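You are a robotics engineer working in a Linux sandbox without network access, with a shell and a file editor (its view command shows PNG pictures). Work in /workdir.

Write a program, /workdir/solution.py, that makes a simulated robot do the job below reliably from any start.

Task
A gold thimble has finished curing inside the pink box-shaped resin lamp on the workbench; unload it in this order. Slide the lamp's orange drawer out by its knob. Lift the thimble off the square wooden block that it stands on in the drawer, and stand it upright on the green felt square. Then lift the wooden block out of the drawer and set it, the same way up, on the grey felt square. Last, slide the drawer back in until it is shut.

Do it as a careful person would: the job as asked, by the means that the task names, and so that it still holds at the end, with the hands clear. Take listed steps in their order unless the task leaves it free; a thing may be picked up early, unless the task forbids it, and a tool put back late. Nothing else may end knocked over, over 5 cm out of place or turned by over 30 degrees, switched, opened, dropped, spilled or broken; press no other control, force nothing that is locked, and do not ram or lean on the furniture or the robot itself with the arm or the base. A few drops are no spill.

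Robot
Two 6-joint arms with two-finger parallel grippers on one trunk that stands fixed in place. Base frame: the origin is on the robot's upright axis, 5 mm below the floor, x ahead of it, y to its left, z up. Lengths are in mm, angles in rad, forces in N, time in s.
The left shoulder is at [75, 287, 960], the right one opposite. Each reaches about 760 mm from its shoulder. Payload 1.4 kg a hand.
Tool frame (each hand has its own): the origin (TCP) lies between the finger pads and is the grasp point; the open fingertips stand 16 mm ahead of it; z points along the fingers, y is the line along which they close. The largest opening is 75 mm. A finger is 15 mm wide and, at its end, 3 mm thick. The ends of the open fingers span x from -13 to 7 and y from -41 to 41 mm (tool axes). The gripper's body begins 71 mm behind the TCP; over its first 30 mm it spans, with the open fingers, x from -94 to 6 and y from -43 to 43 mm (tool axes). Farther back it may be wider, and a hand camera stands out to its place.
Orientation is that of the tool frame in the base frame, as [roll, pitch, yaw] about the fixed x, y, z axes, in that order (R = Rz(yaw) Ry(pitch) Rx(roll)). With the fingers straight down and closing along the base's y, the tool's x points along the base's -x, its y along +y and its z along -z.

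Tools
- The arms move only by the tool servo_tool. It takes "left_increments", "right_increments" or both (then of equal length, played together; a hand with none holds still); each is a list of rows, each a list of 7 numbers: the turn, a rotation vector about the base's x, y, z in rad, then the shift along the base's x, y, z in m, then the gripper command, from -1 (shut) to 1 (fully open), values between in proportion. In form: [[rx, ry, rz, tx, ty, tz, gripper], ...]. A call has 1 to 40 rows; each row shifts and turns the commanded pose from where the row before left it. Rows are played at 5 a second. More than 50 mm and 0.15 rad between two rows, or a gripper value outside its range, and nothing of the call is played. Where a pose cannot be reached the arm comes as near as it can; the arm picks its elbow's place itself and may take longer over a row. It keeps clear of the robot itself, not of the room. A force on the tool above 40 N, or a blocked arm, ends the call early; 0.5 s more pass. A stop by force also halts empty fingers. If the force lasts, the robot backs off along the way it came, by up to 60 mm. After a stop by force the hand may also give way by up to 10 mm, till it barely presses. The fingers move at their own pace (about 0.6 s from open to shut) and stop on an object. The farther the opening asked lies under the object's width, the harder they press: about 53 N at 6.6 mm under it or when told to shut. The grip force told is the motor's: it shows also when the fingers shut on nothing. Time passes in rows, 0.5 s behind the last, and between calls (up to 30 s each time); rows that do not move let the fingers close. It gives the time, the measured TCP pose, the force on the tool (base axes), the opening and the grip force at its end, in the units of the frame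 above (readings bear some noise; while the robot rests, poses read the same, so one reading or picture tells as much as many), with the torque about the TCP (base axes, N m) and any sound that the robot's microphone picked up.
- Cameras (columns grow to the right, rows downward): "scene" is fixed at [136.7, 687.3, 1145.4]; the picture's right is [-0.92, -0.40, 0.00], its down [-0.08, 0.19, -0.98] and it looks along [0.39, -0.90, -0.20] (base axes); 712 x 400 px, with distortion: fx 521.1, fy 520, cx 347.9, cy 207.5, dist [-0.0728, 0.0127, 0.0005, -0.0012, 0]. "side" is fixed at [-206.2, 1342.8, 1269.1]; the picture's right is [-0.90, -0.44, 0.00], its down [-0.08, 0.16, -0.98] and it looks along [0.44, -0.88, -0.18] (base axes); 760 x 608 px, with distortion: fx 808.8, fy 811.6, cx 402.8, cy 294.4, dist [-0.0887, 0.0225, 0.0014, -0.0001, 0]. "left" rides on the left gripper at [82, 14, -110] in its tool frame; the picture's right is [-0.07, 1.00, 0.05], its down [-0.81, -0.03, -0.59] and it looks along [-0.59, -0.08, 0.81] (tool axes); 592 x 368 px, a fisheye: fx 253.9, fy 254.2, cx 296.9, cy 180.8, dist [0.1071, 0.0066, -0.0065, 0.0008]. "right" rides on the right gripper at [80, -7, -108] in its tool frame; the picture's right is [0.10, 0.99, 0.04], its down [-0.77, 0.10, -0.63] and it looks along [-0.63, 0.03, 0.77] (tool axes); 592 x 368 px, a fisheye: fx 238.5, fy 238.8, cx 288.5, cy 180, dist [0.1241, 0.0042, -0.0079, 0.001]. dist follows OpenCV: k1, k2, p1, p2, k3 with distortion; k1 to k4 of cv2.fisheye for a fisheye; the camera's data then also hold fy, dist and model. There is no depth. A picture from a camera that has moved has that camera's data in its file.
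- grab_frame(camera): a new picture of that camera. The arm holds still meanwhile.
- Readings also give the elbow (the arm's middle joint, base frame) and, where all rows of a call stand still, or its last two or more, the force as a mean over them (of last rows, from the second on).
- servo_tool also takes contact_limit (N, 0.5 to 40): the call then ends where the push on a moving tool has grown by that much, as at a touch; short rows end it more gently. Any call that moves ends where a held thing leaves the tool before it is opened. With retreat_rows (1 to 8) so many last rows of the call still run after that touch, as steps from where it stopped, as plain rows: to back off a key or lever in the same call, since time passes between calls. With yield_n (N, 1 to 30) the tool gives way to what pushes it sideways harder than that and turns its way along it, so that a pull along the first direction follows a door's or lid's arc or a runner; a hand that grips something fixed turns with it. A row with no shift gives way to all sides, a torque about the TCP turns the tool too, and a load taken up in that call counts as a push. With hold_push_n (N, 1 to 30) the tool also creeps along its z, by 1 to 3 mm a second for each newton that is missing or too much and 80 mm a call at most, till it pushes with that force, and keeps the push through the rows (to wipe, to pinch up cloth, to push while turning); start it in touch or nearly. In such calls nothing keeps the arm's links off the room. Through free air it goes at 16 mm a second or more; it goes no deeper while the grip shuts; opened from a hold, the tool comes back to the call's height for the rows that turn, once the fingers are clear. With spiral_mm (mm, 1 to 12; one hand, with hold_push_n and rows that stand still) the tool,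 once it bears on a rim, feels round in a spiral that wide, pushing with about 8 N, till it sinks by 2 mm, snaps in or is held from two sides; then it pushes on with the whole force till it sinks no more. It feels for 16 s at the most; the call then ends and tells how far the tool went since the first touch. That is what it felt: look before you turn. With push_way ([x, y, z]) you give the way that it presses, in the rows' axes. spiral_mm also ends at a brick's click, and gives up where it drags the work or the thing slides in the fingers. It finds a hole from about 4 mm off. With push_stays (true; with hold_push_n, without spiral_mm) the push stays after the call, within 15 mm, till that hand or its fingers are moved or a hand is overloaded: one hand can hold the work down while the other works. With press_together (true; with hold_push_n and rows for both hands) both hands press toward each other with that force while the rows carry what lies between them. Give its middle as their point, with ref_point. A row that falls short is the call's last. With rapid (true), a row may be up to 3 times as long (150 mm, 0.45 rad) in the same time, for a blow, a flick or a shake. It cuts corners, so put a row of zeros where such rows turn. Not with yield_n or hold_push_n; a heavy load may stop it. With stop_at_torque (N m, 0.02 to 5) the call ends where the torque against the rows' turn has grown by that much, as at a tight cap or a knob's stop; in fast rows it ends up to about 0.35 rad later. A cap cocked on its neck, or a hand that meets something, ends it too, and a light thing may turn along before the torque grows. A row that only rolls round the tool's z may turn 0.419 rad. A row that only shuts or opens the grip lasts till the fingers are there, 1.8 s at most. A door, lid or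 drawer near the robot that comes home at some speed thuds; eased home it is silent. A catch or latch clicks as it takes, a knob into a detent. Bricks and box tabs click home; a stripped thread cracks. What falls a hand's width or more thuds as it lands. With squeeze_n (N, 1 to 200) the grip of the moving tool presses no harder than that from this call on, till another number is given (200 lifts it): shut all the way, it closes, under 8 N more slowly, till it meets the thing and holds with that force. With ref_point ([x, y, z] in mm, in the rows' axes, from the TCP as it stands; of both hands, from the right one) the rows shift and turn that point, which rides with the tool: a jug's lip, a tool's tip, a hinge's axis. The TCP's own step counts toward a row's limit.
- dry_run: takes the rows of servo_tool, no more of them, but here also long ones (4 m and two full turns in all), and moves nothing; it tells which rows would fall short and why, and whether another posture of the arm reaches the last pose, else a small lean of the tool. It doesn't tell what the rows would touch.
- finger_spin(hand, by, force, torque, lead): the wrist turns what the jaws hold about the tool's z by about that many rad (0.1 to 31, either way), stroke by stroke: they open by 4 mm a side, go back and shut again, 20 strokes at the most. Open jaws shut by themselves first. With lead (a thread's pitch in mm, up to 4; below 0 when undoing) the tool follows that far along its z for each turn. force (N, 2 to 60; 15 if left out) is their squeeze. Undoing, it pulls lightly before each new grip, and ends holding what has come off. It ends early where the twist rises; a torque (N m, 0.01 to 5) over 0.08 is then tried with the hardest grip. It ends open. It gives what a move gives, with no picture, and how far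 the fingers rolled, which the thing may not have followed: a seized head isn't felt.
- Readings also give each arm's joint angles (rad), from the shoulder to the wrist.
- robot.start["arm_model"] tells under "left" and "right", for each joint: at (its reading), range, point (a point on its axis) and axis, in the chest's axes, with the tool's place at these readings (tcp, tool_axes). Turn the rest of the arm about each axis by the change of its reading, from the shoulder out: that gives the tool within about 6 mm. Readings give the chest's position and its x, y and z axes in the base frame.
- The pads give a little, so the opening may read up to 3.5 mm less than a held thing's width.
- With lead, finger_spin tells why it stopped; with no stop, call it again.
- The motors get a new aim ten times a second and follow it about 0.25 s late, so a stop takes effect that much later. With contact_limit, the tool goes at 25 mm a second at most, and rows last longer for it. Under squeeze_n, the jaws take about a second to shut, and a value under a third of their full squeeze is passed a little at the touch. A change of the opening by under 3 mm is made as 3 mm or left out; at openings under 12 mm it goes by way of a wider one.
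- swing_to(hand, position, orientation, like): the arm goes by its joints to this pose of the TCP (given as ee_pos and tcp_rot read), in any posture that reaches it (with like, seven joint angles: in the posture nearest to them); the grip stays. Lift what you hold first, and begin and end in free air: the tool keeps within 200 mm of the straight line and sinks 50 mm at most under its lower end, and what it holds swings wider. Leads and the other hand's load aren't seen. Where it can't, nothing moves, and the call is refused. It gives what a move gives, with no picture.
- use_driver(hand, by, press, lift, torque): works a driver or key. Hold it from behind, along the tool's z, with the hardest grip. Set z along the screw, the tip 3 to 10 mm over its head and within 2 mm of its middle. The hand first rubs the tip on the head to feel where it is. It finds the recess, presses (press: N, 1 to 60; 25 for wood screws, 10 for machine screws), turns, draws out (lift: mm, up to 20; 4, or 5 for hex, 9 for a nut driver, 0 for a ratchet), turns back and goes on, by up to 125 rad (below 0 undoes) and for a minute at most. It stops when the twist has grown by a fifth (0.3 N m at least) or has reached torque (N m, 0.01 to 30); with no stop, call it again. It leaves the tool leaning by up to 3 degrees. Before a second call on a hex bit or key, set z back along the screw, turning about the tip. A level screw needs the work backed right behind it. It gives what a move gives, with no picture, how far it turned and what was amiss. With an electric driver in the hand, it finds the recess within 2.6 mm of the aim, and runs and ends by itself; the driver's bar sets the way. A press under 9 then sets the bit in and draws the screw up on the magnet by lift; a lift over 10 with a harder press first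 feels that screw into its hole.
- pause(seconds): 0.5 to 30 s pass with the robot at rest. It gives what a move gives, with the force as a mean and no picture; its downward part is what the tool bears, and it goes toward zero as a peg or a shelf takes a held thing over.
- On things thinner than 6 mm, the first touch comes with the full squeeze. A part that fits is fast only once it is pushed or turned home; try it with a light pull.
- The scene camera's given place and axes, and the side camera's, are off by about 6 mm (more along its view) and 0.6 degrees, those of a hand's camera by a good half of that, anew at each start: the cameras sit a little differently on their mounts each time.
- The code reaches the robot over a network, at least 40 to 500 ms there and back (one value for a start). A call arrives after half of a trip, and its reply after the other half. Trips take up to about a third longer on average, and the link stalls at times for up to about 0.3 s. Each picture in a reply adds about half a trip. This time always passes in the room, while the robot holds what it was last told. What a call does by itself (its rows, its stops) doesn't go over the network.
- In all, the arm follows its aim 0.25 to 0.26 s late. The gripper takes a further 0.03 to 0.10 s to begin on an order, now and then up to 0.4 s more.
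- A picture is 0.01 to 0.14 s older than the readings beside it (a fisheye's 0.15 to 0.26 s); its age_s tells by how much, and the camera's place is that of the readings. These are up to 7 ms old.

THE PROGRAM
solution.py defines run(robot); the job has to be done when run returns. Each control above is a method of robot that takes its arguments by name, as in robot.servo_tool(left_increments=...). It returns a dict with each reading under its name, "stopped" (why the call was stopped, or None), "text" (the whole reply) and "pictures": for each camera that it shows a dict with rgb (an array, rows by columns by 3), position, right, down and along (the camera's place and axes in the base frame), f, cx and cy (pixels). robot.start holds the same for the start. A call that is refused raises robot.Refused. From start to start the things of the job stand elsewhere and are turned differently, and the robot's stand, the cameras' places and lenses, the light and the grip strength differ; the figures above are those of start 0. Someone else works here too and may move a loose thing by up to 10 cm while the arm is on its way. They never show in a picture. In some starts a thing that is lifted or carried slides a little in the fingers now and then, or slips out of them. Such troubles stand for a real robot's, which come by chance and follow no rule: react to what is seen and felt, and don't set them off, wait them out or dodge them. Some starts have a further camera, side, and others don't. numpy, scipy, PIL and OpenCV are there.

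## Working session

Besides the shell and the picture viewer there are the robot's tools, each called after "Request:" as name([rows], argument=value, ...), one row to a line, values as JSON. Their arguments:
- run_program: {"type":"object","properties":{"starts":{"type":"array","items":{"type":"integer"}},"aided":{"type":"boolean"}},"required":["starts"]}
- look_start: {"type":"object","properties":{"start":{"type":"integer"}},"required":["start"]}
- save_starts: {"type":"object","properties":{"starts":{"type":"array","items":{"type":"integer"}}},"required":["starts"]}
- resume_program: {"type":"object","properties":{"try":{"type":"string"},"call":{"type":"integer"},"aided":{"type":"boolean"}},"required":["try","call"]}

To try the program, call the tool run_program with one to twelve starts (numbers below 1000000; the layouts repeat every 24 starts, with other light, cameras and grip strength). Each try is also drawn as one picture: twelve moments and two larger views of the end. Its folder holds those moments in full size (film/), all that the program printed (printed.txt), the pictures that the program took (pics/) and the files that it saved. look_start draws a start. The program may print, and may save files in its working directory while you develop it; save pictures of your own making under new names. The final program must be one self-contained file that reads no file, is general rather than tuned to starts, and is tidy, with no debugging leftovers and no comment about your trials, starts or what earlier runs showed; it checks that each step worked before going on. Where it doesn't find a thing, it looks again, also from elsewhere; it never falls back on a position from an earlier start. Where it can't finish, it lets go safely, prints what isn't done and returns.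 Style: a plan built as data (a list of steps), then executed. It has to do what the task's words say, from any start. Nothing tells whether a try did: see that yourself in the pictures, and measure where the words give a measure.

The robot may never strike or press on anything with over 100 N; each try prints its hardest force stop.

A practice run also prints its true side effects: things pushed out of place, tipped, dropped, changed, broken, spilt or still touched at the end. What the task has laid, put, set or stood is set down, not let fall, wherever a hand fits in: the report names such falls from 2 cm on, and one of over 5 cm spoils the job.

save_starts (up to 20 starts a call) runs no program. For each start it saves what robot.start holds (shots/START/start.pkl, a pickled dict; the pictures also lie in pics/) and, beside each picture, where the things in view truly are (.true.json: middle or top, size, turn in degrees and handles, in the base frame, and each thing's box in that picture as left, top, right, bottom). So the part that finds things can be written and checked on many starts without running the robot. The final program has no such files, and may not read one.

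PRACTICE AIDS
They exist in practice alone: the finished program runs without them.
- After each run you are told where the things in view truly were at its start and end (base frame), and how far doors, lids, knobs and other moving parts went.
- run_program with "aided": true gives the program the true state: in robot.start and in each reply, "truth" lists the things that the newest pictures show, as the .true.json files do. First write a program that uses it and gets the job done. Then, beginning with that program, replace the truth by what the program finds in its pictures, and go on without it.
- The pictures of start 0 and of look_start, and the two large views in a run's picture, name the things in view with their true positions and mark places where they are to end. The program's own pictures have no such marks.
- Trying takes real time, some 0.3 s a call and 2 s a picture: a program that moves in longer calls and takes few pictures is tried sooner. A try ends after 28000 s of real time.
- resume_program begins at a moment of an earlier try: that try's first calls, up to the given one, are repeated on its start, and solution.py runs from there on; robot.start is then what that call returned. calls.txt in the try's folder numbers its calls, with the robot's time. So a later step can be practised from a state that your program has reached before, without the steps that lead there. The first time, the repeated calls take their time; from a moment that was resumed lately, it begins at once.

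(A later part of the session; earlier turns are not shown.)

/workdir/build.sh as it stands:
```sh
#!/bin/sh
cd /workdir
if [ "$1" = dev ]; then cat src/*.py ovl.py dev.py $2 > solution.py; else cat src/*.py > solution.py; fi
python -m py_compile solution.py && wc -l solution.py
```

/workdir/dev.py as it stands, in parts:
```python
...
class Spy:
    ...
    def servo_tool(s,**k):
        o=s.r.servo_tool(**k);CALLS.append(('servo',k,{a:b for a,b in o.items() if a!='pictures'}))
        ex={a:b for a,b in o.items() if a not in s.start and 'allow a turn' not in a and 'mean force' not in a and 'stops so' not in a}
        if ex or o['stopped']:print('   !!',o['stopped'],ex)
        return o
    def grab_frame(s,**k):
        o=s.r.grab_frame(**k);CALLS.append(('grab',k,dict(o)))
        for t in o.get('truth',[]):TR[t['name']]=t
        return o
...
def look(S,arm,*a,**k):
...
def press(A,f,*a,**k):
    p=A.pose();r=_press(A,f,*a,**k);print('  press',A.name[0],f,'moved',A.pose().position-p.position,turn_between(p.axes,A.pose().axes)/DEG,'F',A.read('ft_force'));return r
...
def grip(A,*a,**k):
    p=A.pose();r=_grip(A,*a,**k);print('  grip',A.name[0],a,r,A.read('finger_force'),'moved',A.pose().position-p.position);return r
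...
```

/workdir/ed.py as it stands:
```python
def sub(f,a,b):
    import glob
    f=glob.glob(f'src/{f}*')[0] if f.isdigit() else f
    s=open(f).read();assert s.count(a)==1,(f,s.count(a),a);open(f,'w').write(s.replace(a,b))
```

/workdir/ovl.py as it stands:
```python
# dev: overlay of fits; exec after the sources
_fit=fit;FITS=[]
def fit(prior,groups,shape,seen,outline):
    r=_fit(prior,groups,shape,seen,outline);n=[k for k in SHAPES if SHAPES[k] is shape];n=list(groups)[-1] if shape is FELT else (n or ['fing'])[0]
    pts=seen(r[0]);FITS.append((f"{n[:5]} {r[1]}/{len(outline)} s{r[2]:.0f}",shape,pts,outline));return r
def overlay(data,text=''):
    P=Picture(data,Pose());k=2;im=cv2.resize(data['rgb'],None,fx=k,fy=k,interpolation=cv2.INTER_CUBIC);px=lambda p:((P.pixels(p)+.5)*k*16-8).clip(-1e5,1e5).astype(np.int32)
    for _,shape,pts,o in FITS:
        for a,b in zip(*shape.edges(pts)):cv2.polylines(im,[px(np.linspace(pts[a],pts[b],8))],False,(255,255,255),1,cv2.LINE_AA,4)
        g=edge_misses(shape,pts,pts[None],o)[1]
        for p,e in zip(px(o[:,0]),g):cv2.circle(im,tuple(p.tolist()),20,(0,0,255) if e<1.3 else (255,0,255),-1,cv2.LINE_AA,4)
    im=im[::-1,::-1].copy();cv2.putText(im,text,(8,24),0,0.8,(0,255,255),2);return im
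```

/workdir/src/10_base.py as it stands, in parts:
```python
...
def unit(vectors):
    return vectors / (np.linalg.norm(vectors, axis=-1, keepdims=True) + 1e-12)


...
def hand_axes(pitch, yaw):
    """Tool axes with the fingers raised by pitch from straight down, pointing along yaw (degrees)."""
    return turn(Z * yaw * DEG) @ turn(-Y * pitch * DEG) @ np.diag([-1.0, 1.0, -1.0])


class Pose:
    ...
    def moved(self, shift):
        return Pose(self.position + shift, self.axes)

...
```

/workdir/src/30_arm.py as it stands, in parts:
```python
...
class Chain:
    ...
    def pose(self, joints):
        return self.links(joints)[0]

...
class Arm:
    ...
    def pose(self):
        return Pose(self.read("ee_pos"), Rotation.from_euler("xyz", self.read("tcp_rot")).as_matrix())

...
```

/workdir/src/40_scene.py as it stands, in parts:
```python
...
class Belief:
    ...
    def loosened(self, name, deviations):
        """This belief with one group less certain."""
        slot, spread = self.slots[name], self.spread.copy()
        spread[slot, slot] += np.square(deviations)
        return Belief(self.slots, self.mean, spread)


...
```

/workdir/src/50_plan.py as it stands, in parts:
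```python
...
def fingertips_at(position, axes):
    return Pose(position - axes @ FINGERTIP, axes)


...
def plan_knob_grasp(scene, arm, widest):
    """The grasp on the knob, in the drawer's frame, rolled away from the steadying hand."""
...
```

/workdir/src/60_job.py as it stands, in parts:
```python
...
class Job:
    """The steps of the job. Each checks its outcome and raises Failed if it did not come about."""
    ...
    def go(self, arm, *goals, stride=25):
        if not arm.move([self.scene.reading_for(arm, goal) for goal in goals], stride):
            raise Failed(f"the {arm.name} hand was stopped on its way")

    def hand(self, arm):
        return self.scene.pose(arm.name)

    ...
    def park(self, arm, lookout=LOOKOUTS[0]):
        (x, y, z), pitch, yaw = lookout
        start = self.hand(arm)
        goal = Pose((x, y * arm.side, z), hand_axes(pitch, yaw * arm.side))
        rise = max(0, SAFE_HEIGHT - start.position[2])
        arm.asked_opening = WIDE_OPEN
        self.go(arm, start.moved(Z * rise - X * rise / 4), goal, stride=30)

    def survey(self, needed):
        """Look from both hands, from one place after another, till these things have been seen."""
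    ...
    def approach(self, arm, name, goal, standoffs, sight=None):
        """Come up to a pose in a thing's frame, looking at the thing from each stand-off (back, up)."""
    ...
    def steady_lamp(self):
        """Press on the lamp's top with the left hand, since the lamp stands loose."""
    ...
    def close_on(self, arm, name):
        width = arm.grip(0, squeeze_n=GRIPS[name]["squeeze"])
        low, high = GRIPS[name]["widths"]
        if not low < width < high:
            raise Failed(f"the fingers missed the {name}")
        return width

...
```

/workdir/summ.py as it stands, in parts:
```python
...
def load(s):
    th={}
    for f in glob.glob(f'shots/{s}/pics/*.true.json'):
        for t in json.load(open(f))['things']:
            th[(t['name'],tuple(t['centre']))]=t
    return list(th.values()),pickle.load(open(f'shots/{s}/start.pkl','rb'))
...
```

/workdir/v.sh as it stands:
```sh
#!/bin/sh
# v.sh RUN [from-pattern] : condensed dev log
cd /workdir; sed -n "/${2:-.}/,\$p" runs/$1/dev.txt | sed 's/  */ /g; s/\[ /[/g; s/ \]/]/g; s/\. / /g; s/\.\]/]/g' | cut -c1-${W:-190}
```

View /workdir/m.png

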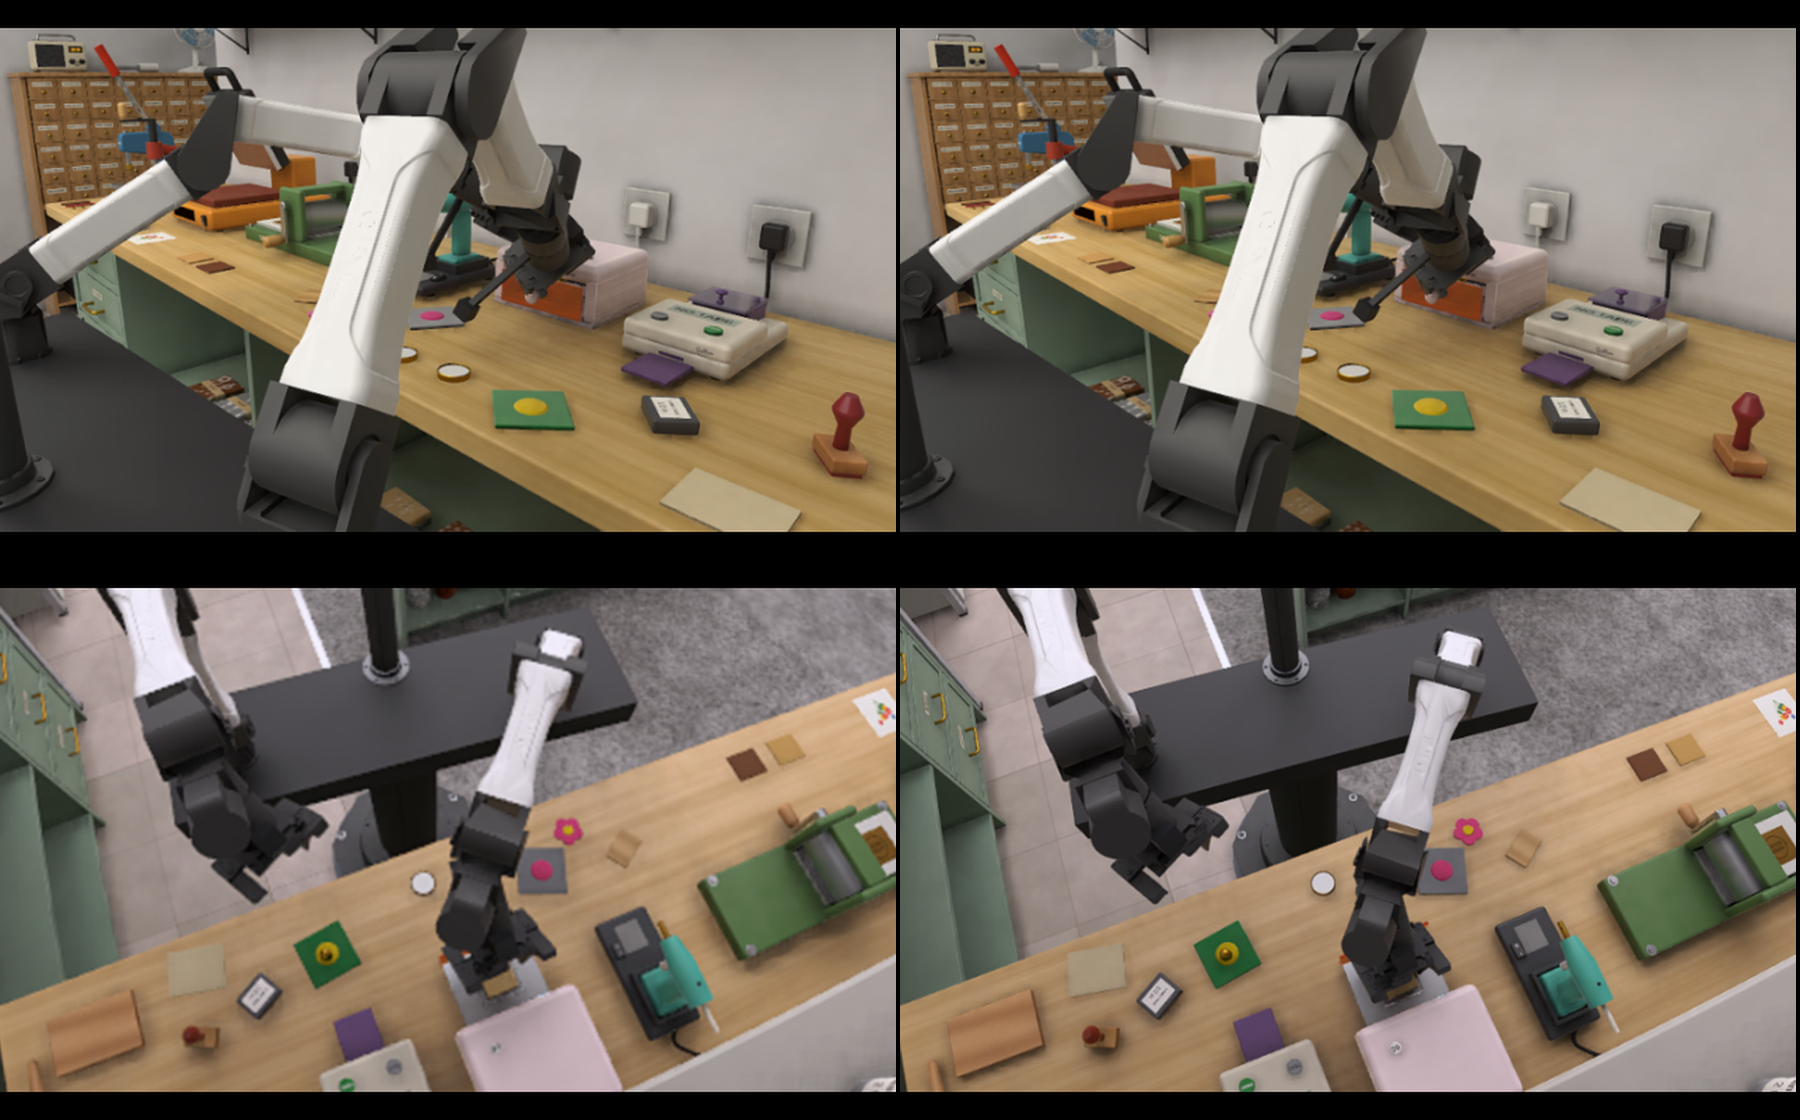

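```bash
cd /workdir && python - <<'E'
import pickle,numpy as np
C,L,S=pickle.load(open('runs/008_start2/log.pkl','rb'))
for k,a,o in C[-8:]:
    print(k,o.get('time'),o.get('left_ee_pos'),o.get('left_ft_force'),o.get('right_ee_pos'),o.get('right_ft_force'),o.get('right_wrist_torque'),o.get('right_joint angles'))
print(C[-2][2]['text'][:900])
print(S['arm_model']['right']['range'])
E
./v.sh 008_start2 | head -8
```

```text
grab None None None None None None None
servo 16.3 [645.4, -69.5, 976.7] [1.5, -2.6, 18.0] [378.1, -240.3, 1049.1] [1.2, 0.9, 1.3] [-0.01, 0.01, -0.03] [0.12, -0.065, 0.0, 1.646, 1.084, 1.333, -0.431]
servo 20.1 [645.7, -70.0, 976.4] [1.3, -0.3, 18.5] [532.8, -91.1, 941.2] [-7.1, -3.9, 0.1] [-0.03, 0.09, 0.07] [0.319, 0.363, 0.0, 1.847, 0.009, 1.45, 0.75]
grab None None None None None None None
servo 21.8 [645.7, -70.0, 976.4] [0.1, -1.6, 18.1] [583.6, -102.0, 908.6] [-0.9, 1.6, 2.0] [-0.06, 0.09, 0.02] [0.269, 0.56, 0.0, 1.7, -0.059, 1.429, 0.705]
grab None None None None None None None
servo 23.7 [645.7, -70.0, 976.2] [0.0, -1.0, 18.3] [601.7, -103.5, 905.0] [-10.9, -2.1, 5.8] [-0.07, 0.06, -0.14] [0.248, 0.627, 0.0, 1.62, -0.058, 1.389, 0.695]
servo 26.5 [645.8, -70.0, 976.3] [-0.1, -0.8, 18.3] [604.1, -107.9, 898.6] [-8.5, -2.9, 3.5] [-0.04, 0.02, -0.07] [0.243, 0.641, 0.0, 1.614, -0.054, 1.4, 0.689]
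time: 23.7
left_ee_pos: [645.7, -70.0, 976.2]
left_tcp_rot: [3.1, 1.171, 2.532]
left_ft_force: [0.0, -1.0, 18.3]
left_wrist_torque: [-0.02, 0.08, 0.02]
left_grip_width: 0.0
left_finger_force: 45.5
left_joint angles: [0.565, 0.958, 0.0, 0.859, 0.152, 1.573, -0.017]
left_elbow: [259.0, 174.1, 1111.9]
right_ee_pos: [601.7, -103.5, 905.0]
right_tcp_rot: [2.328, 0.591, 2.527]
right_ft_force: [-10.9, -2.1, 5.8]
right_wrist_torque: [-0.07, 0.06, -0.14]
right_grip_width: 40.0
right_finger_force: 0.1
right_joint angles: [0.248, 0.627, 0.0, 1.62, -0.058, 1.389, 0.695]
right_elbow: [230.0, -257.0, 1173.9]
right joints allow a turn about the tool's z of: [1.222, -0.873]
chest position: [-0.6, 0.1, 959.9]
chest axes: [[1.0, 0.0, 0.0007], [0.0, 1.0, 0.0], [-0.0007, 0.0, 1.0]]
[[-2.58309, 3.01942], [-1.53589, 2.05949], [0.0, 0.0], [0.03491, 3.05433], [-1.53589, 1.53589], [0.03491, 3.10669], [-2.05949, 2.05949]]
find the lamp and the felts
 go l t2 [380 240 1050] pitch 30 yaw -35 err [-2.2 0.9 -1.3] [0.2 0.2 -0.1] F [0.3 -1.1 -0.5] w 75.2
 L0 l | fing 152/222 s2, drawe 22/31 s2, green 36/43 s2, grey 59/59 s3 | jump green 467.9 grey 535.2 | slide 0.0 lamp [0 0 0]
 true slide 0.0 lamp [599 -104 892] -5.1 imble [674.0, -111.0] z37 t0 block [674.0, -111.0] z13 t0
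 go r t5 [380 -240 1050] pitch 30 yaw 35 err [-1.9 -0.3 -0.9] [0 -0.2 -0.1] F [0 -0.1 0.1] w 75.2
 L1 r | fing 131/205 s7, drawe 71/79 s0, grey 62/62 s4 | jump drawe 595.9 grey 14.4 | slide -0.0 lamp [600.6 -100 -4.7]
 true slide 0.0 lamp [599 -104 892] -5.1 imble [674.0, -111.0] z37 t0 block [674.0, -111.0] z13 t0
slide the drawer out
```

View /workdir/runs/008_start2/film.png

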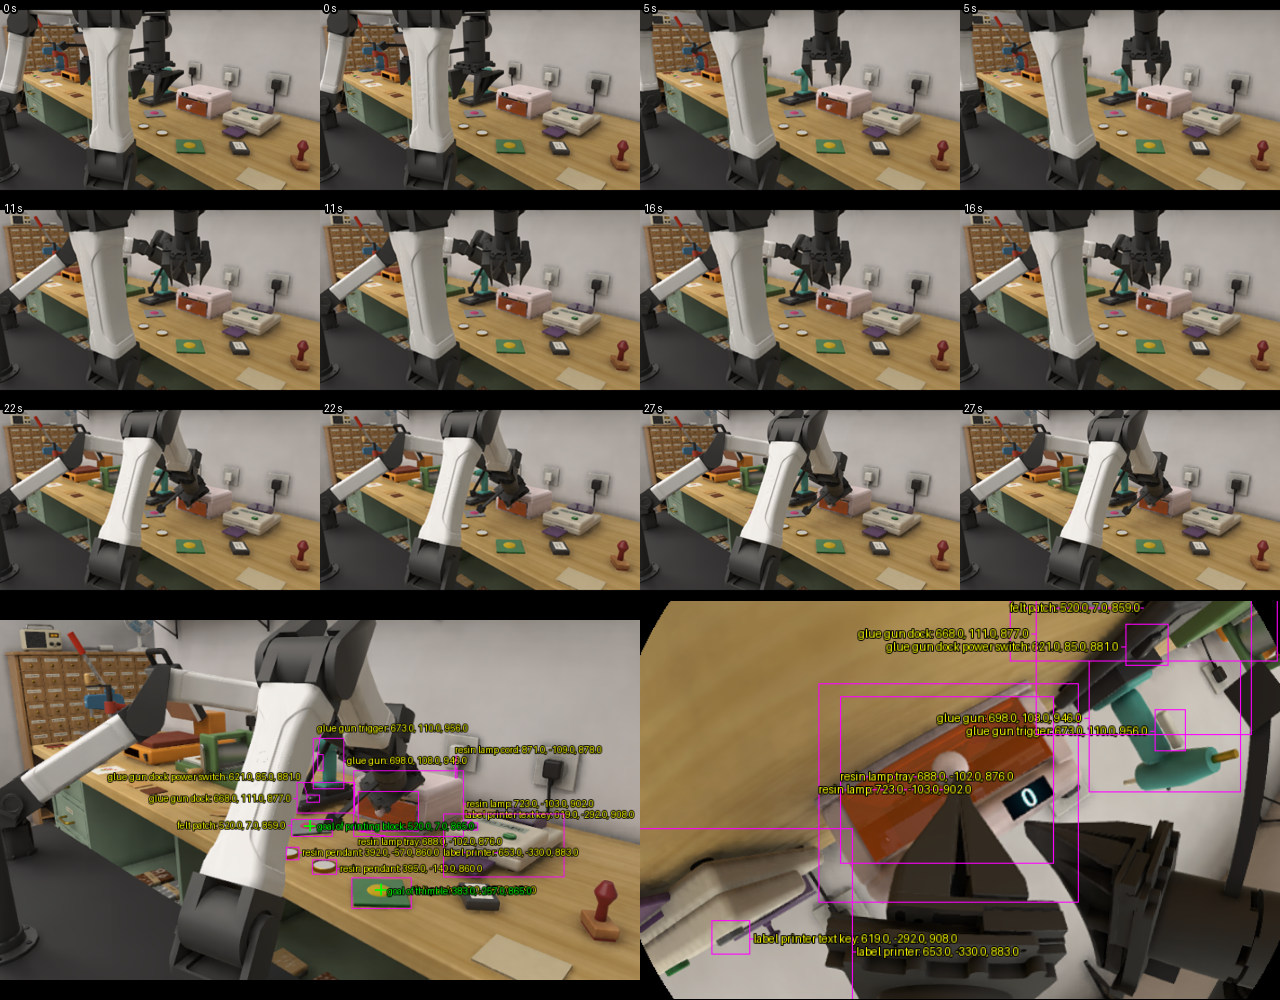

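```bash
cd /workdir && cat > e1.py <<'E'
def _run(robot):
    job=Job(robot);job.survey(["drawer"]);job.steady_lamp();a=job.left;S=job.scene;S.look(a)
    for f in [(0,2,-18),(0,4,-18),(0,7,-18),(0,0,-18),(4,-2,-18),(8,-4,-18),(14,-7,-18),(0,0,-18)]:
        a.press(np.array(f,float));S.look(a)
E
./build.sh dev e1.py
```

```text
949 solution.py
```

Request:
run_program(starts=[2], aided=true)

```text
start 2: the program ran to its end; ended at 27 s after 29 calls; force stops 0; side effects: none; picture: runs/009_start2/film.png
truly, at the start (base frame, mm): resin lamp tray middle [669.0, -110.0, 876.0], slid to 0.0 (shut 0.0, open 105.0); thimble middle [674.0, -111.0, 904.0], turned -95.0 degrees; felt patch middle [383.0, -257.0, 859.0], turned 39.0 degrees; printing block middle [674.0, -111.0, 882.0], turned -95.0 degrees; felt patch middle [520.0, 7.0, 859.0], turned 144.0 degrees; resin pendant middle [395.0, -140.0, 860.0], turned -41.0 degrees; felt flower middle [421.0, 135.0, 859.0], turned -96.0 degrees; resin pendant middle [392.0, -57.0, 860.0], turned -66.0 degrees; wooden tag middle [462.0, 216.0, 859.0], turned -62.0 degrees; tape cassette middle [460.0, -375.0, 865.0], turned -143.0 degrees; chipboard tag middle [353.0, -472.0, 858.0], turned -93.0 degrees; glue gun dock power switch middle [621.0, 85.0, 881.0], turned to -10.0 degrees (shut -10.0, open 10.0); label printer text key middle [619.0, -292.0, 908.0], slid to -0.0 (shut 0.0, open 3.0); resin lamp start key middle [660.0, -160.0, 948.0], slid to -0.0 (shut 0.0, open 3.0); label printer print key middle [613.0, -361.0, 908.0], slid to -0.0 (shut 0.0, open 3.0); glue gun trigger middle [673.0, 110.0, 956.0], slid to -0.0 (shut 0.0, open 9.0)
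truly, at the end (base frame, mm): resin lamp tray middle [679.0, -145.0, 876.0], slid to 0.0 (shut 0.0, open 105.0); thimble middle [683.0, -139.0, 904.0], turned -86.0 degrees; felt patch middle [383.0, -257.0, 859.0], turned 39.0 degrees; printing block middle [683.0, -140.0, 882.0], turned -86.0 degrees; felt patch middle [520.0, 7.0, 859.0], turned 144.0 degrees; glue gun dock power switch middle [621.0, 85.0, 881.0], turned to -10.0 degrees (shut -10.0, open 10.0); resin lamp middle [714.0, -142.0, 902.0], turned -85.0 degrees; glue gun dock middle [668.0, 111.0, 877.0], turned -95.0 degrees; glue gun trigger middle [673.0, 110.0, 956.0], slid to -0.0 (shut 0.0, open 9.0); glue gun middle [698.0, 108.0, 946.0], turned -95.0 degrees; resin lamp start key middle [679.0, -195.0, 948.0], slid to -0.0 (shut 0.0, open 3.0); resin pendant middle [395.0, -140.0, 860.0], turned -41.0 degrees; resin lamp cord middle [863.0, -121.0, 878.0]; tape cassette middle [460.0, -375.0, 865.0], turned -143.0 degrees; resin pendant middle [392.0, -57.0, 860.0], turned -66.0 degrees; label printer text key middle [619.0, -292.0, 908.0], slid to -0.0 (shut 0.0, open 3.0)
truly, parts that move: resin lamp tray slides from 0 (shut) to 105 (open) mm: 0 at the start, 0 to 0 on the way, 0 at the end; glue gun dock power switch turns from -10 (shut) to 10 (open) degrees: -10 at the start, -10 to -10 on the way, -10 at the end; label printer text key slides from 0 (shut) to 3 (open) mm: -0 at the start, -0 to -0 on the way, -0 at the end; resin lamp start key slides from 0 (shut) to 3 (open) mm: -0 at the start, -0 to -0 on the way, -0 at the end; label printer print key slides from 0 (shut) to 3 (open) mm: -0 at the start, -0 to -0 on the way, -0 at the end; glue gun trigger slides from 0 (shut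) to 9 (open) mm: -0 at the start, -0 to -0 on the way, -0 at the end; embosser crank turns from 0 (shut) to 1080 (open) degrees: 0 at the start, 0 to 0 on the way, 0 at the end
```

```bash
cd /workdir && W=120 ./v.sh 009_start2 'press l' | grep -v '^ L'
```

```text
 press l [-0 -0 -2] moved [-0.8 0 -3.3] [0.1 0.4 0.1] F [0.5 -1 2.5]
 true slide 0.0 lamp [599 -104 892] -5.1 imble [674.0, -111.0] z37 t0 block [674.0, -111.0] z13 t0
 press l [-0 -0 -18] moved [-1.9 1.2 -15] [1.1 2.2 -0] F [-3.8 2.3 17.4]
 true slide 0.0 lamp [599 -104 892] -5.1 imble [674.0, -111.0] z37 t0 block [674.0, -111.0] z13 t0
 press l [0 2 -18] moved [7.8 11.9 0] [0.6 -0.6 2.1] F [-0.3 0.3 16.9]
 true slide 0.0 lamp [599 -104 892] -5.1 imble [674.0, -111.0] z37 t0 block [674.0, -111.0] z13 t0
 press l [0 4 -18] moved [7.5 16.6 -0.6] [1.2 -0.2 2.6] F [-3.3 1.3 18.5]
 true slide 0.0 lamp [599 -104 892] -5.1 imble [674.0, -111.0] z37 t0 block [674.0, -111.0] z13 t0
 press l [0 7 -18] moved [-18.5 41.9 -85.9] [9.8 12.3 3.9] F [0.1 0.1 13.7]
 true slide 0.0 lamp [599 -118 892] -2.3 imble [674.0, -119.0] z37 t0 block [674.0, -119.0] z13 t0
 press l [0 0 -18] moved [-1.6 -6.6 3.7] [-0.5 -0.5 -0.6] F [-5.9 9.7 10.1]
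 true slide 0.0 lamp [599 -118 892] -2.3 imble [674.0, -119.0] z37 t0 block [674.0, -119.0] z13 t0
 press l [4 -2 -18] moved [1.1 -0.1 0.7] [-0.1 -0.3 -0.2] F [-8.8 10.9 10.2]
 true slide 0.0 lamp [599 -118 892] -2.3 imble [674.0, -119.0] z37 t0 block [674.0, -119.0] z13 t0
 press l [8 -4 -18] moved [1.3 -16.2 1.8] [-3.7 -0.5 -2.6] F [-9 11.6 7.6]
 true slide 0.0 lamp [601 -125 892] -1.1 imble [676.0, -123.0] z37 t0 block [676.0, -123.0] z13 t0
 press l [14 -7 -18] moved [5.5 -24.2 3] [-3.2 -3.7 -2.5] F [-14.6 11.4 4.1]
 true slide 0.0 lamp [609 -150 892] 4.6 imble [683.0, -139.0] z37 t0 block [683.0, -140.0] z13 t0
 press l [0 0 -18] moved [-6.2 -0.8 -5.1] [0.8 1.7 0.2] F [3.2 0.8 6.8]
 true slide 0.0 lamp [609 -151 892] 5.1 imble [683.0, -139.0] z37 t0 block [683.0, -140.0] z13 t0
```

```bash
cd /workdir && python - <<'E'
from ed import sub
sub('60','''                ahead = unit(np.cross(aim.axes[:, 1], Z))
                self.go(arm, aim.moved(Z * up - ahead * back), stride=20)
''','''                self.go(arm, stand_off(aim, back, up), stride=20)
''')
sub('50','''def plan_rest(''','''def stand_off(pose, back, up):
    """A hand's pose drawn back and up, without moving along the line on which the fingers close."""
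    ahead = unit(np.cross(pose.axes[:, 1], Z))
    return pose.moved(np.cross(ahead, pose.axes[:, 1]) * up - ahead * back)


def plan_rest(''')
sub('60','self.hand(arm).moved(Z * 30 - inward * 20), stride=10','stand_off(self.hand(arm), 20, 30), stride=10')
E
cat > e1.py <<'E'
def _run(robot):
    job=Job(robot);job.survey(["drawer"]);job.steady_lamp();a=job.right;S=job.scene
    g=plan_knob_grasp(S,a,0);a.asked_opening=40;job.approach(a,'drawer',g,[(60,60),(22,22)]);job.close_on(a,'knob');u=S.pose('lamp').axes[:,0]
    def push(d):
        robot.servo_tool(right_increments=[[0,0,0,*(u*d/2000),a.asked_opening/37.5-1]]*2);o=CALLS[-1][2];a.readings.update(o);t=[t for t in robot.grab_frame(camera='right')['truth'] if t['name']=='resin lamp tray'][0]
        print('PUSH',d,o['right_ee_pos'],o['right_ft_force'],t['handles'][0],t['now'],o['left_ee_pos'],o['left_ft_force'])
    for i in range(6):push(4)
    job.left.press(np.zeros(3));job.go(job.left,job.hand(job.left).moved(Z*25))
    for i in range(5):push(4)
    a.grip(45)
    push(-30)
    for i in range(6):push(4)
    job.go(a,stand_off(job.hand(a),20,30));job.park(a);job.park(job.left);S.belief=S.belief.loosened('lamp',[40,20,5]);S.look(a)
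    for pitch,op in((45,0),(45,30),(32,0)):
        a.asked_opening=op
        job.approach(a,'lamp',fingertips_at(np.array([55,0,90]),hand_axes(pitch,20)),[(80,45),(10,16)],sight='drawer')
        n=a.pose().axes[:,1]
        for f in(-2*Z,-15*Z,-15*Z+1.5*n,-15*Z+3*n,-15*Z,0*Z):a.press(f)
        job.go(a,job.hand(a).moved(Z*30))
E
./build.sh dev e1.py
```

```text
969 solution.py
```

Request:
run_program(starts=[2], aided=true)

```text
start 2: the program ran to its end; ended at 99 s after 97 calls; force stops 0; side effects: print block was dragged, not carried; thimble was dragged, not carried; picture: runs/010_start2/film.png
truly, at the start (base frame, mm): resin lamp tray middle [669.0, -110.0, 876.0], slid to 0.0 (shut 0.0, open 105.0); thimble middle [674.0, -111.0, 904.0], turned -95.0 degrees; felt patch middle [383.0, -257.0, 859.0], turned 39.0 degrees; printing block middle [674.0, -111.0, 882.0], turned -95.0 degrees; felt patch middle [520.0, 7.0, 859.0], turned 144.0 degrees; resin pendant middle [395.0, -140.0, 860.0], turned -41.0 degrees; felt flower middle [421.0, 135.0, 859.0], turned -96.0 degrees; resin pendant middle [392.0, -57.0, 860.0], turned -66.0 degrees; wooden tag middle [462.0, 216.0, 859.0], turned -62.0 degrees; tape cassette middle [460.0, -375.0, 865.0], turned -143.0 degrees; chipboard tag middle [353.0, -472.0, 858.0], turned -93.0 degrees; glue gun dock power switch middle [621.0, 85.0, 881.0], turned to -10.0 degrees (shut -10.0, open 10.0); label printer text key middle [619.0, -292.0, 908.0], slid to -0.0 (shut 0.0, open 3.0); resin lamp start key middle [660.0, -160.0, 948.0], slid to -0.0 (shut 0.0, open 3.0); label printer print key middle [613.0, -361.0, 908.0], slid to -0.0 (shut 0.0, open 3.0); glue gun trigger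 middle [673.0, 110.0, 956.0], slid to -0.0 (shut 0.0, open 9.0)
truly, at the end (base frame, mm): resin lamp tray middle [704.0, -102.0, 876.0], slid to 0.1 (shut 0.0, open 105.0); thimble middle [709.0, -102.0, 904.0], turned -95.0 degrees; felt patch middle [383.0, -257.0, 859.0], turned 39.0 degrees; printing block middle [709.0, -102.0, 882.0], turned -95.0 degrees; felt patch middle [520.0, 7.0, 859.0], turned 144.0 degrees; resin lamp start key middle [696.0, -152.0, 948.0], slid to -0.0 (shut 0.0, open 3.0); resin lamp middle [739.0, -105.0, 902.0], turned -94.0 degrees; label printer text key middle [619.0, -292.0, 908.0], slid to -0.0 (shut 0.0, open 3.0); wooden tag middle [462.0, 216.0, 859.0], turned -62.0 degrees; felt flower middle [421.0, 135.0, 859.0], turned -96.0 degrees; label printer middle [653.0, -330.0, 883.0], turned -95.0 degrees; glue gun dock power switch middle [621.0, 85.0, 881.0], turned to -10.0 degrees (shut -10.0, open 10.0); label printer print key middle [613.0, -361.0, 908.0], slid to -0.0 (shut 0.0, open 3.0); resin pendant middle [395.0, -140.0, 860.0], turned -41.0 degrees; glue gun trigger middle [673.0, 110.0, 956.0], slid to -0.0 (shut 0.0, open 9.0); label printer lid middle [738.0, -337.0, 912.0], turned to -0.0 degrees (shut 0.0, open 100.0)
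truly, parts that move: resin lamp tray slides from 0 (shut) to 105 (open) mm: 0 at the start, 0 to 0.1 on the way, 0.1 at the end; glue gun dock power switch turns from -10 (shut) to 10 (open) degrees: -10 at the start, -10 to -10 on the way, -10 at the end; label printer text key slides from 0 (shut) to 3 (open) mm: -0 at the start, -0 to -0 on the way, -0 at the end; resin lamp start key slides from 0 (shut) to 3 (open) mm: -0 at the start, -0 to -0 on the way, -0 at the end; label printer print key slides from 0 (shut) to 3 (open) mm: -0 at the start, -0 to -0 on the way, -0 at the end; glue gun trigger slides from 0 (shut) to 9 (open) mm: -0 at the start, -0 to -0 on the way, -0 at the end; embosser crank turns from 0 (shut) to 1080 (open) degrees: 0 at the start, 0 to 0 on the way, 0 at the end; label printer lid turns from 0 (shut) to 100 (open) degrees: -0 at the start, -0 to -0 on the way, -0 at the end
```

```bash
cd /workdir && W=140 ./v.sh 010_start2 'press l' | grep -v '^ L\|^ true'
```

```text
 press l [-0 -0 -2] moved [-0.2 -0.7 -2.3] [-0.2 0 0.1] F [-3.2 0.9 1.6]
 press l [-0 -0 -18] moved [-3.3 1.1 -14.8] [1.2 2.8 -0.3] F [1 -0.8 18.6]
 go r t20 [529 -129 931] pitch 54 yaw 27 err [-0.1 0.5 -3.9] [0.1 0.4 0.1] F [1 -1.6 2.5] w 40.0
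 go r t22 [578 -115 900] pitch 54 yaw 26 err [0.7 0.6 3.2] [-0.1 -0.3 0] F [-8.7 -1.5 1.3] w 40.0
 go r t24 [602 -105 884] pitch 54 yaw 26 err [0.9 0.1 2] [0.2 0 -0.3] F [-1.2 -0.8 0.2] w 40.0
 grip r (0,) 21.2 31.1 moved [-0.4 -0.6 -1.9]
PUSH 4 [602.8, -105.7, 883.5] [-9.3, -3.4, 2.3] [599.0, -104.0, 892.0] -0.0 [644.6, -70.7, 976.2] [-2.2, 0.4, 17.5]
PUSH 4 [603.3, -105.8, 884.0] [-11.0, -4.0, 3.6] [599.0, -104.0, 892.0] -0.0 [644.6, -70.7, 976.1] [-1.1, 0.9, 18.0]
PUSH 4 [604.0, -106.3, 884.0] [-12.6, -3.6, 3.5] [599.0, -104.0, 892.0] -0.0 [644.6, -70.7, 976.1] [-1.0, 0.7, 18.1]
PUSH 4 [607.7, -105.5, 884.0] [-11.9, -2.1, 3.6] [603.0, -103.0, 892.0] -0.0 [644.6, -70.7, 976.1] [-1.7, 0.0, 17.5]
PUSH 4 [610.9, -104.9, 883.8] [-16.9, -4.2, 4.2] [606.0, -101.0, 892.0] -0.0 [644.6, -70.8, 976.1] [-1.0, 0.3, 17.7]
PUSH 4 [614.3, -103.5, 884.1] [-17.7, -4.5, 2.9] [609.0, -100.0, 892.0] -0.0 [644.6, -70.8, 976.1] [-1.1, 1.2, 18.4]
 press l [0 0 0] moved [6.6 0.6 17.3] [-1.5 -3 0.5] F [4.8 -3.3 0.2]
 go l t36 [650 -70 1018] pitch 70 yaw -32 err [-2.7 1.7 -7] [0.7 1 -0] F [-6.6 4.6 -3.6] w 0.0
PUSH 4 [620.9, -102.8, 884.7] [-7.7, -1.6, 2.4] [616.0, -98.0, 892.0] -0.0 [647.4, -68.0, 1011.3] [-4.9, 2.7, -2.2]
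PUSH 4 [627.0, -101.7, 884.2] [-8.7, -0.6, 1.0] [622.0, -97.0, 892.0] -0.0 [647.4, -68.0, 1011.3] [-4.1, 3.2, -1.7]
PUSH 4 [631.2, -101.1, 884.2] [-13.3, -3.4, 1.7] [626.0, -96.0, 892.0] -0.0 [647.4, -68.0, 1011.3] [-5.2, 4.2, -2.0]
PUSH 4 [635.2, -100.4, 884.5] [-8.3, -1.7, 2.2] [630.0, -95.0, 892.0] -0.0 [647.4, -68.0, 1011.3] [-4.5, 3.3, -0.3]
PUSH 4 [639.2, -99.6, 884.3] [-10.4, -1.1, 0.9] [634.0, -94.0, 892.0] -0.0 [647.4, -68.0, 1011.3] [-3.8, 3.5, -2.9]
 grip r (45,) 45.2 0.1 moved [0 1.8 1.8]
PUSH -30 [619.6, -105.3, 876.6] [7.7, 2.4, 0.1] [634.0, -97.0, 892.0] 0.1 [647.4, -68.0, 1011.3] [-4.7, 3.5, -2.1]
PUSH 4 [619.3, -105.2, 875.8] [-1.3, -0.1, -0.7] [634.0, -97.0, 892.0] 0.1 [647.4, -68.0, 1011.3] [-3.6, 3.6, -1.9]
PUSH 4 [624.8, -105.0, 883.5] [-8.7, -1.4, 0.7] [634.0, -97.0, 892.0] 0.1 [647.4, -68.0, 1011.3] [-4.5, 2.7, -1.4]
PUSH 4 [629.2, -104.5, 886.0] [-6.0, -1.4, 0.6] [634.0, -97.0, 892.0] 0.1 [647.4, -68.0, 1011.3] [-5.1, 3.2, -2.6]
PUSH 4 [633.0, -104.2, 886.1] [-7.6, -1.6, 0.0] [634.0, -97.0, 892.0] 0.1 [647.4, -68.0, 1011.3] [-5.2, 3.1, -1.9]
PUSH 4 [636.5, -103.7, 886.2] [-6.2, -0.6, 0.4] [634.0, -97.0, 892.0] 0.1 [647.4, -68.0, 1011.3] [-5.3, 3.2, -2.6]
PUSH 4 [641.6, -104.7, 886.1] [-5.8, -1.4, 0.7] [634.0, -97.0, 892.0] 0.1 [647.4, -68.0, 1011.3] [-4.9, 3.3, -1.4]
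 go r t53 [621 -121 911] pitch 54 yaw 25 err [-1 -2.7 -3.6] [0 0.5 0.2] F [8 2.3 -1.1] w 45.2
 go r t56 [376 -247 1053] pitch 28 yaw 35 err [-2.6 -1.4 1.6] [-0.2 0.2 0.1] F [1.4 -0.7 -0.2] w 75.2
 go l t60 [395 231 1068] pitch 35 yaw -32 err [-4.9 -2.7 0.6] [-0 0 0.1] F [4.9 -1.2 4] w 75.2
 go r t64 [599 -123 998] pitch 43 yaw 15 err [1.3 0.9 0.7] [0.2 -0.1 0.6] F [-12.2 -3.4 -4.4] w 0.0
 go r t65 [653 -112 961] pitch 43 yaw 16 err [1.1 0 1.1] [0.1 -0.1 -0.3] F [-10.3 -2.3 -2.7] w 0.0
 go r t66 [661 -113 951] pitch 44 yaw 16 err [9 2.5 8.7] [0.9 -2.6 0.1] F [-5.7 -1.8 0.5] w 0.0
 press r [-0 -0 -2] moved [-1.5 -0.7 0.1] [-0.2 0.4 -0.1] F [2.9 2 3.8]
 press r [-0 -0 -15] moved [4.4 0.7 -7.7] [-0.2 -0.5 0.2] F [0.3 1.3 16.1]
 press r [-0.4 1.4 -15] moved [-1.6 7.7 0.7] [1.1 0.4 1.4] F [-4.1 -1.8 15]
 press r [-0.8 2.9 -15] moved [-4.4 13.8 0.2] [1.4 0.4 1.7] F [-1.7 -0.5 16]
 press r [-0 -0 -15] moved [7 -20.9 -0.9] [-2.6 -1 -3.3] F [0 1.8 14.8]
 press r [0 0 0] moved [-4.7 -1.4 7.9] [0.2 0.2 0] F [-12.1 -4.1 -0.5]
 go r t74 [662 -114 987] pitch 47 yaw 16 err [-8.5 -2.3 -23.2] [-1.2 3.6 0.1] F [7.7 1.7 -1.1] w 0.0
 go r t76 [605 -128 1004] pitch 43 yaw 16 err [2.1 1.5 10.8] [0.1 -1.1 -0.1] F [12.9 3 3.8] w 30.0
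 go r t78 [655 -114 963] pitch 44 yaw 16 err [-1 0.2 5.4] [0.2 -0.2 0.2] F [-8.3 -2.2 -2.2] w 30.0
 go r t79 [661 -112 954] pitch 44 yaw 16 err [2.5 -0 6.9] [0.4 -1 -0] F [-4 -1.2 1.7] w 30.0
 press r [-0 -0 -2] moved [7.5 2.2 -1.8] [0.7 -1.7 -0.1] F [9.1 3.7 6]
 press r [-0 -0 -15] moved [-2 -1.4 -6.4] [-0.4 1.1 0] F [-0.5 0.4 16]
 press r [-0.4 1.4 -15] moved [-0.7 6 0.3] [0.3 0 0.6] F [-4.1 -1.4 13.7]
 press r [-0.8 2.9 -15] moved [-3 12.3 -0.2] [0.8 -0.1 2.3] F [-5.9 -1.2 13.2]
 press r [-0 -0 -15] moved [5.4 -14.9 0.4] [-1.1 -0.4 -2.3] F [-1.2 -0.6 14.8]
 press r [0 0 0] moved [-0.4 -3.3 6.6] [0.4 -0.4 -0.4] F [-9.2 -2.2 -1.1]
 go r t87 [664 -113 986] pitch 47 yaw 16 err [-9.5 -2.8 -5.8] [-0.8 2.5 -0.1] F [-6.4 -1.5 0.3] w 30.0
 go r t89 [585 -134 993] pitch 31 yaw 16 err [-1.5 2 -2.6] [-0.4 0.2 0.1] F [-6.3 -1.2 -3.1] w 0.0
 go r t90 [605 -128 948] pitch 31 yaw 17 err [-0.9 -0.5 -4.6] [-0.1 0.7 -0.4] F [-9.8 -2.5 -2.1] w 0.0
 go r t92 [613 -128 930] pitch 31 yaw 16 err [0.8 -0.9 2.8] [0.1 -0.5 0.3] F [-3.5 -1.2 0.3] w 0.0
 press r [-0 -0 -2] moved [-4.5 -1.3 -14.6] [-0.7 2.2 0.1] F [-8.7 -3.1 -1.1]
 press r [-0 -0 -15] moved [-24.4 -9.1 -44.7] [-2.8 8.6 -0.1] F [-7.9 -3.1 3.4]
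 press r [-0.4 1.4 -15] moved [0.1 3.5 -0.2] [0.3 -0.1 0.3] F [-5.8 -3.1 6.6]
 press r [-0.8 2.9 -15] moved [-0.2 0.5 0.1] [0.1 -0.2 0] F [5.3 -1.6 7.9]
 press r [-0 -0 -15] moved [1.3 -4 -0.3] [-0.3 -0.1 -0.4] F [6.6 3.1 7.6]
 press r [0 0 0] moved [28.9 8.4 51.7] [2.9 -9.6 -0] F [4.7 1.2 0]
 go r t99 [608 -133 951] pitch 31 yaw 16 err [0.1 0.2 16] [0.4 -1.4 -0.1] F [-7.8 -2.5 -1.6] w 0.0
```

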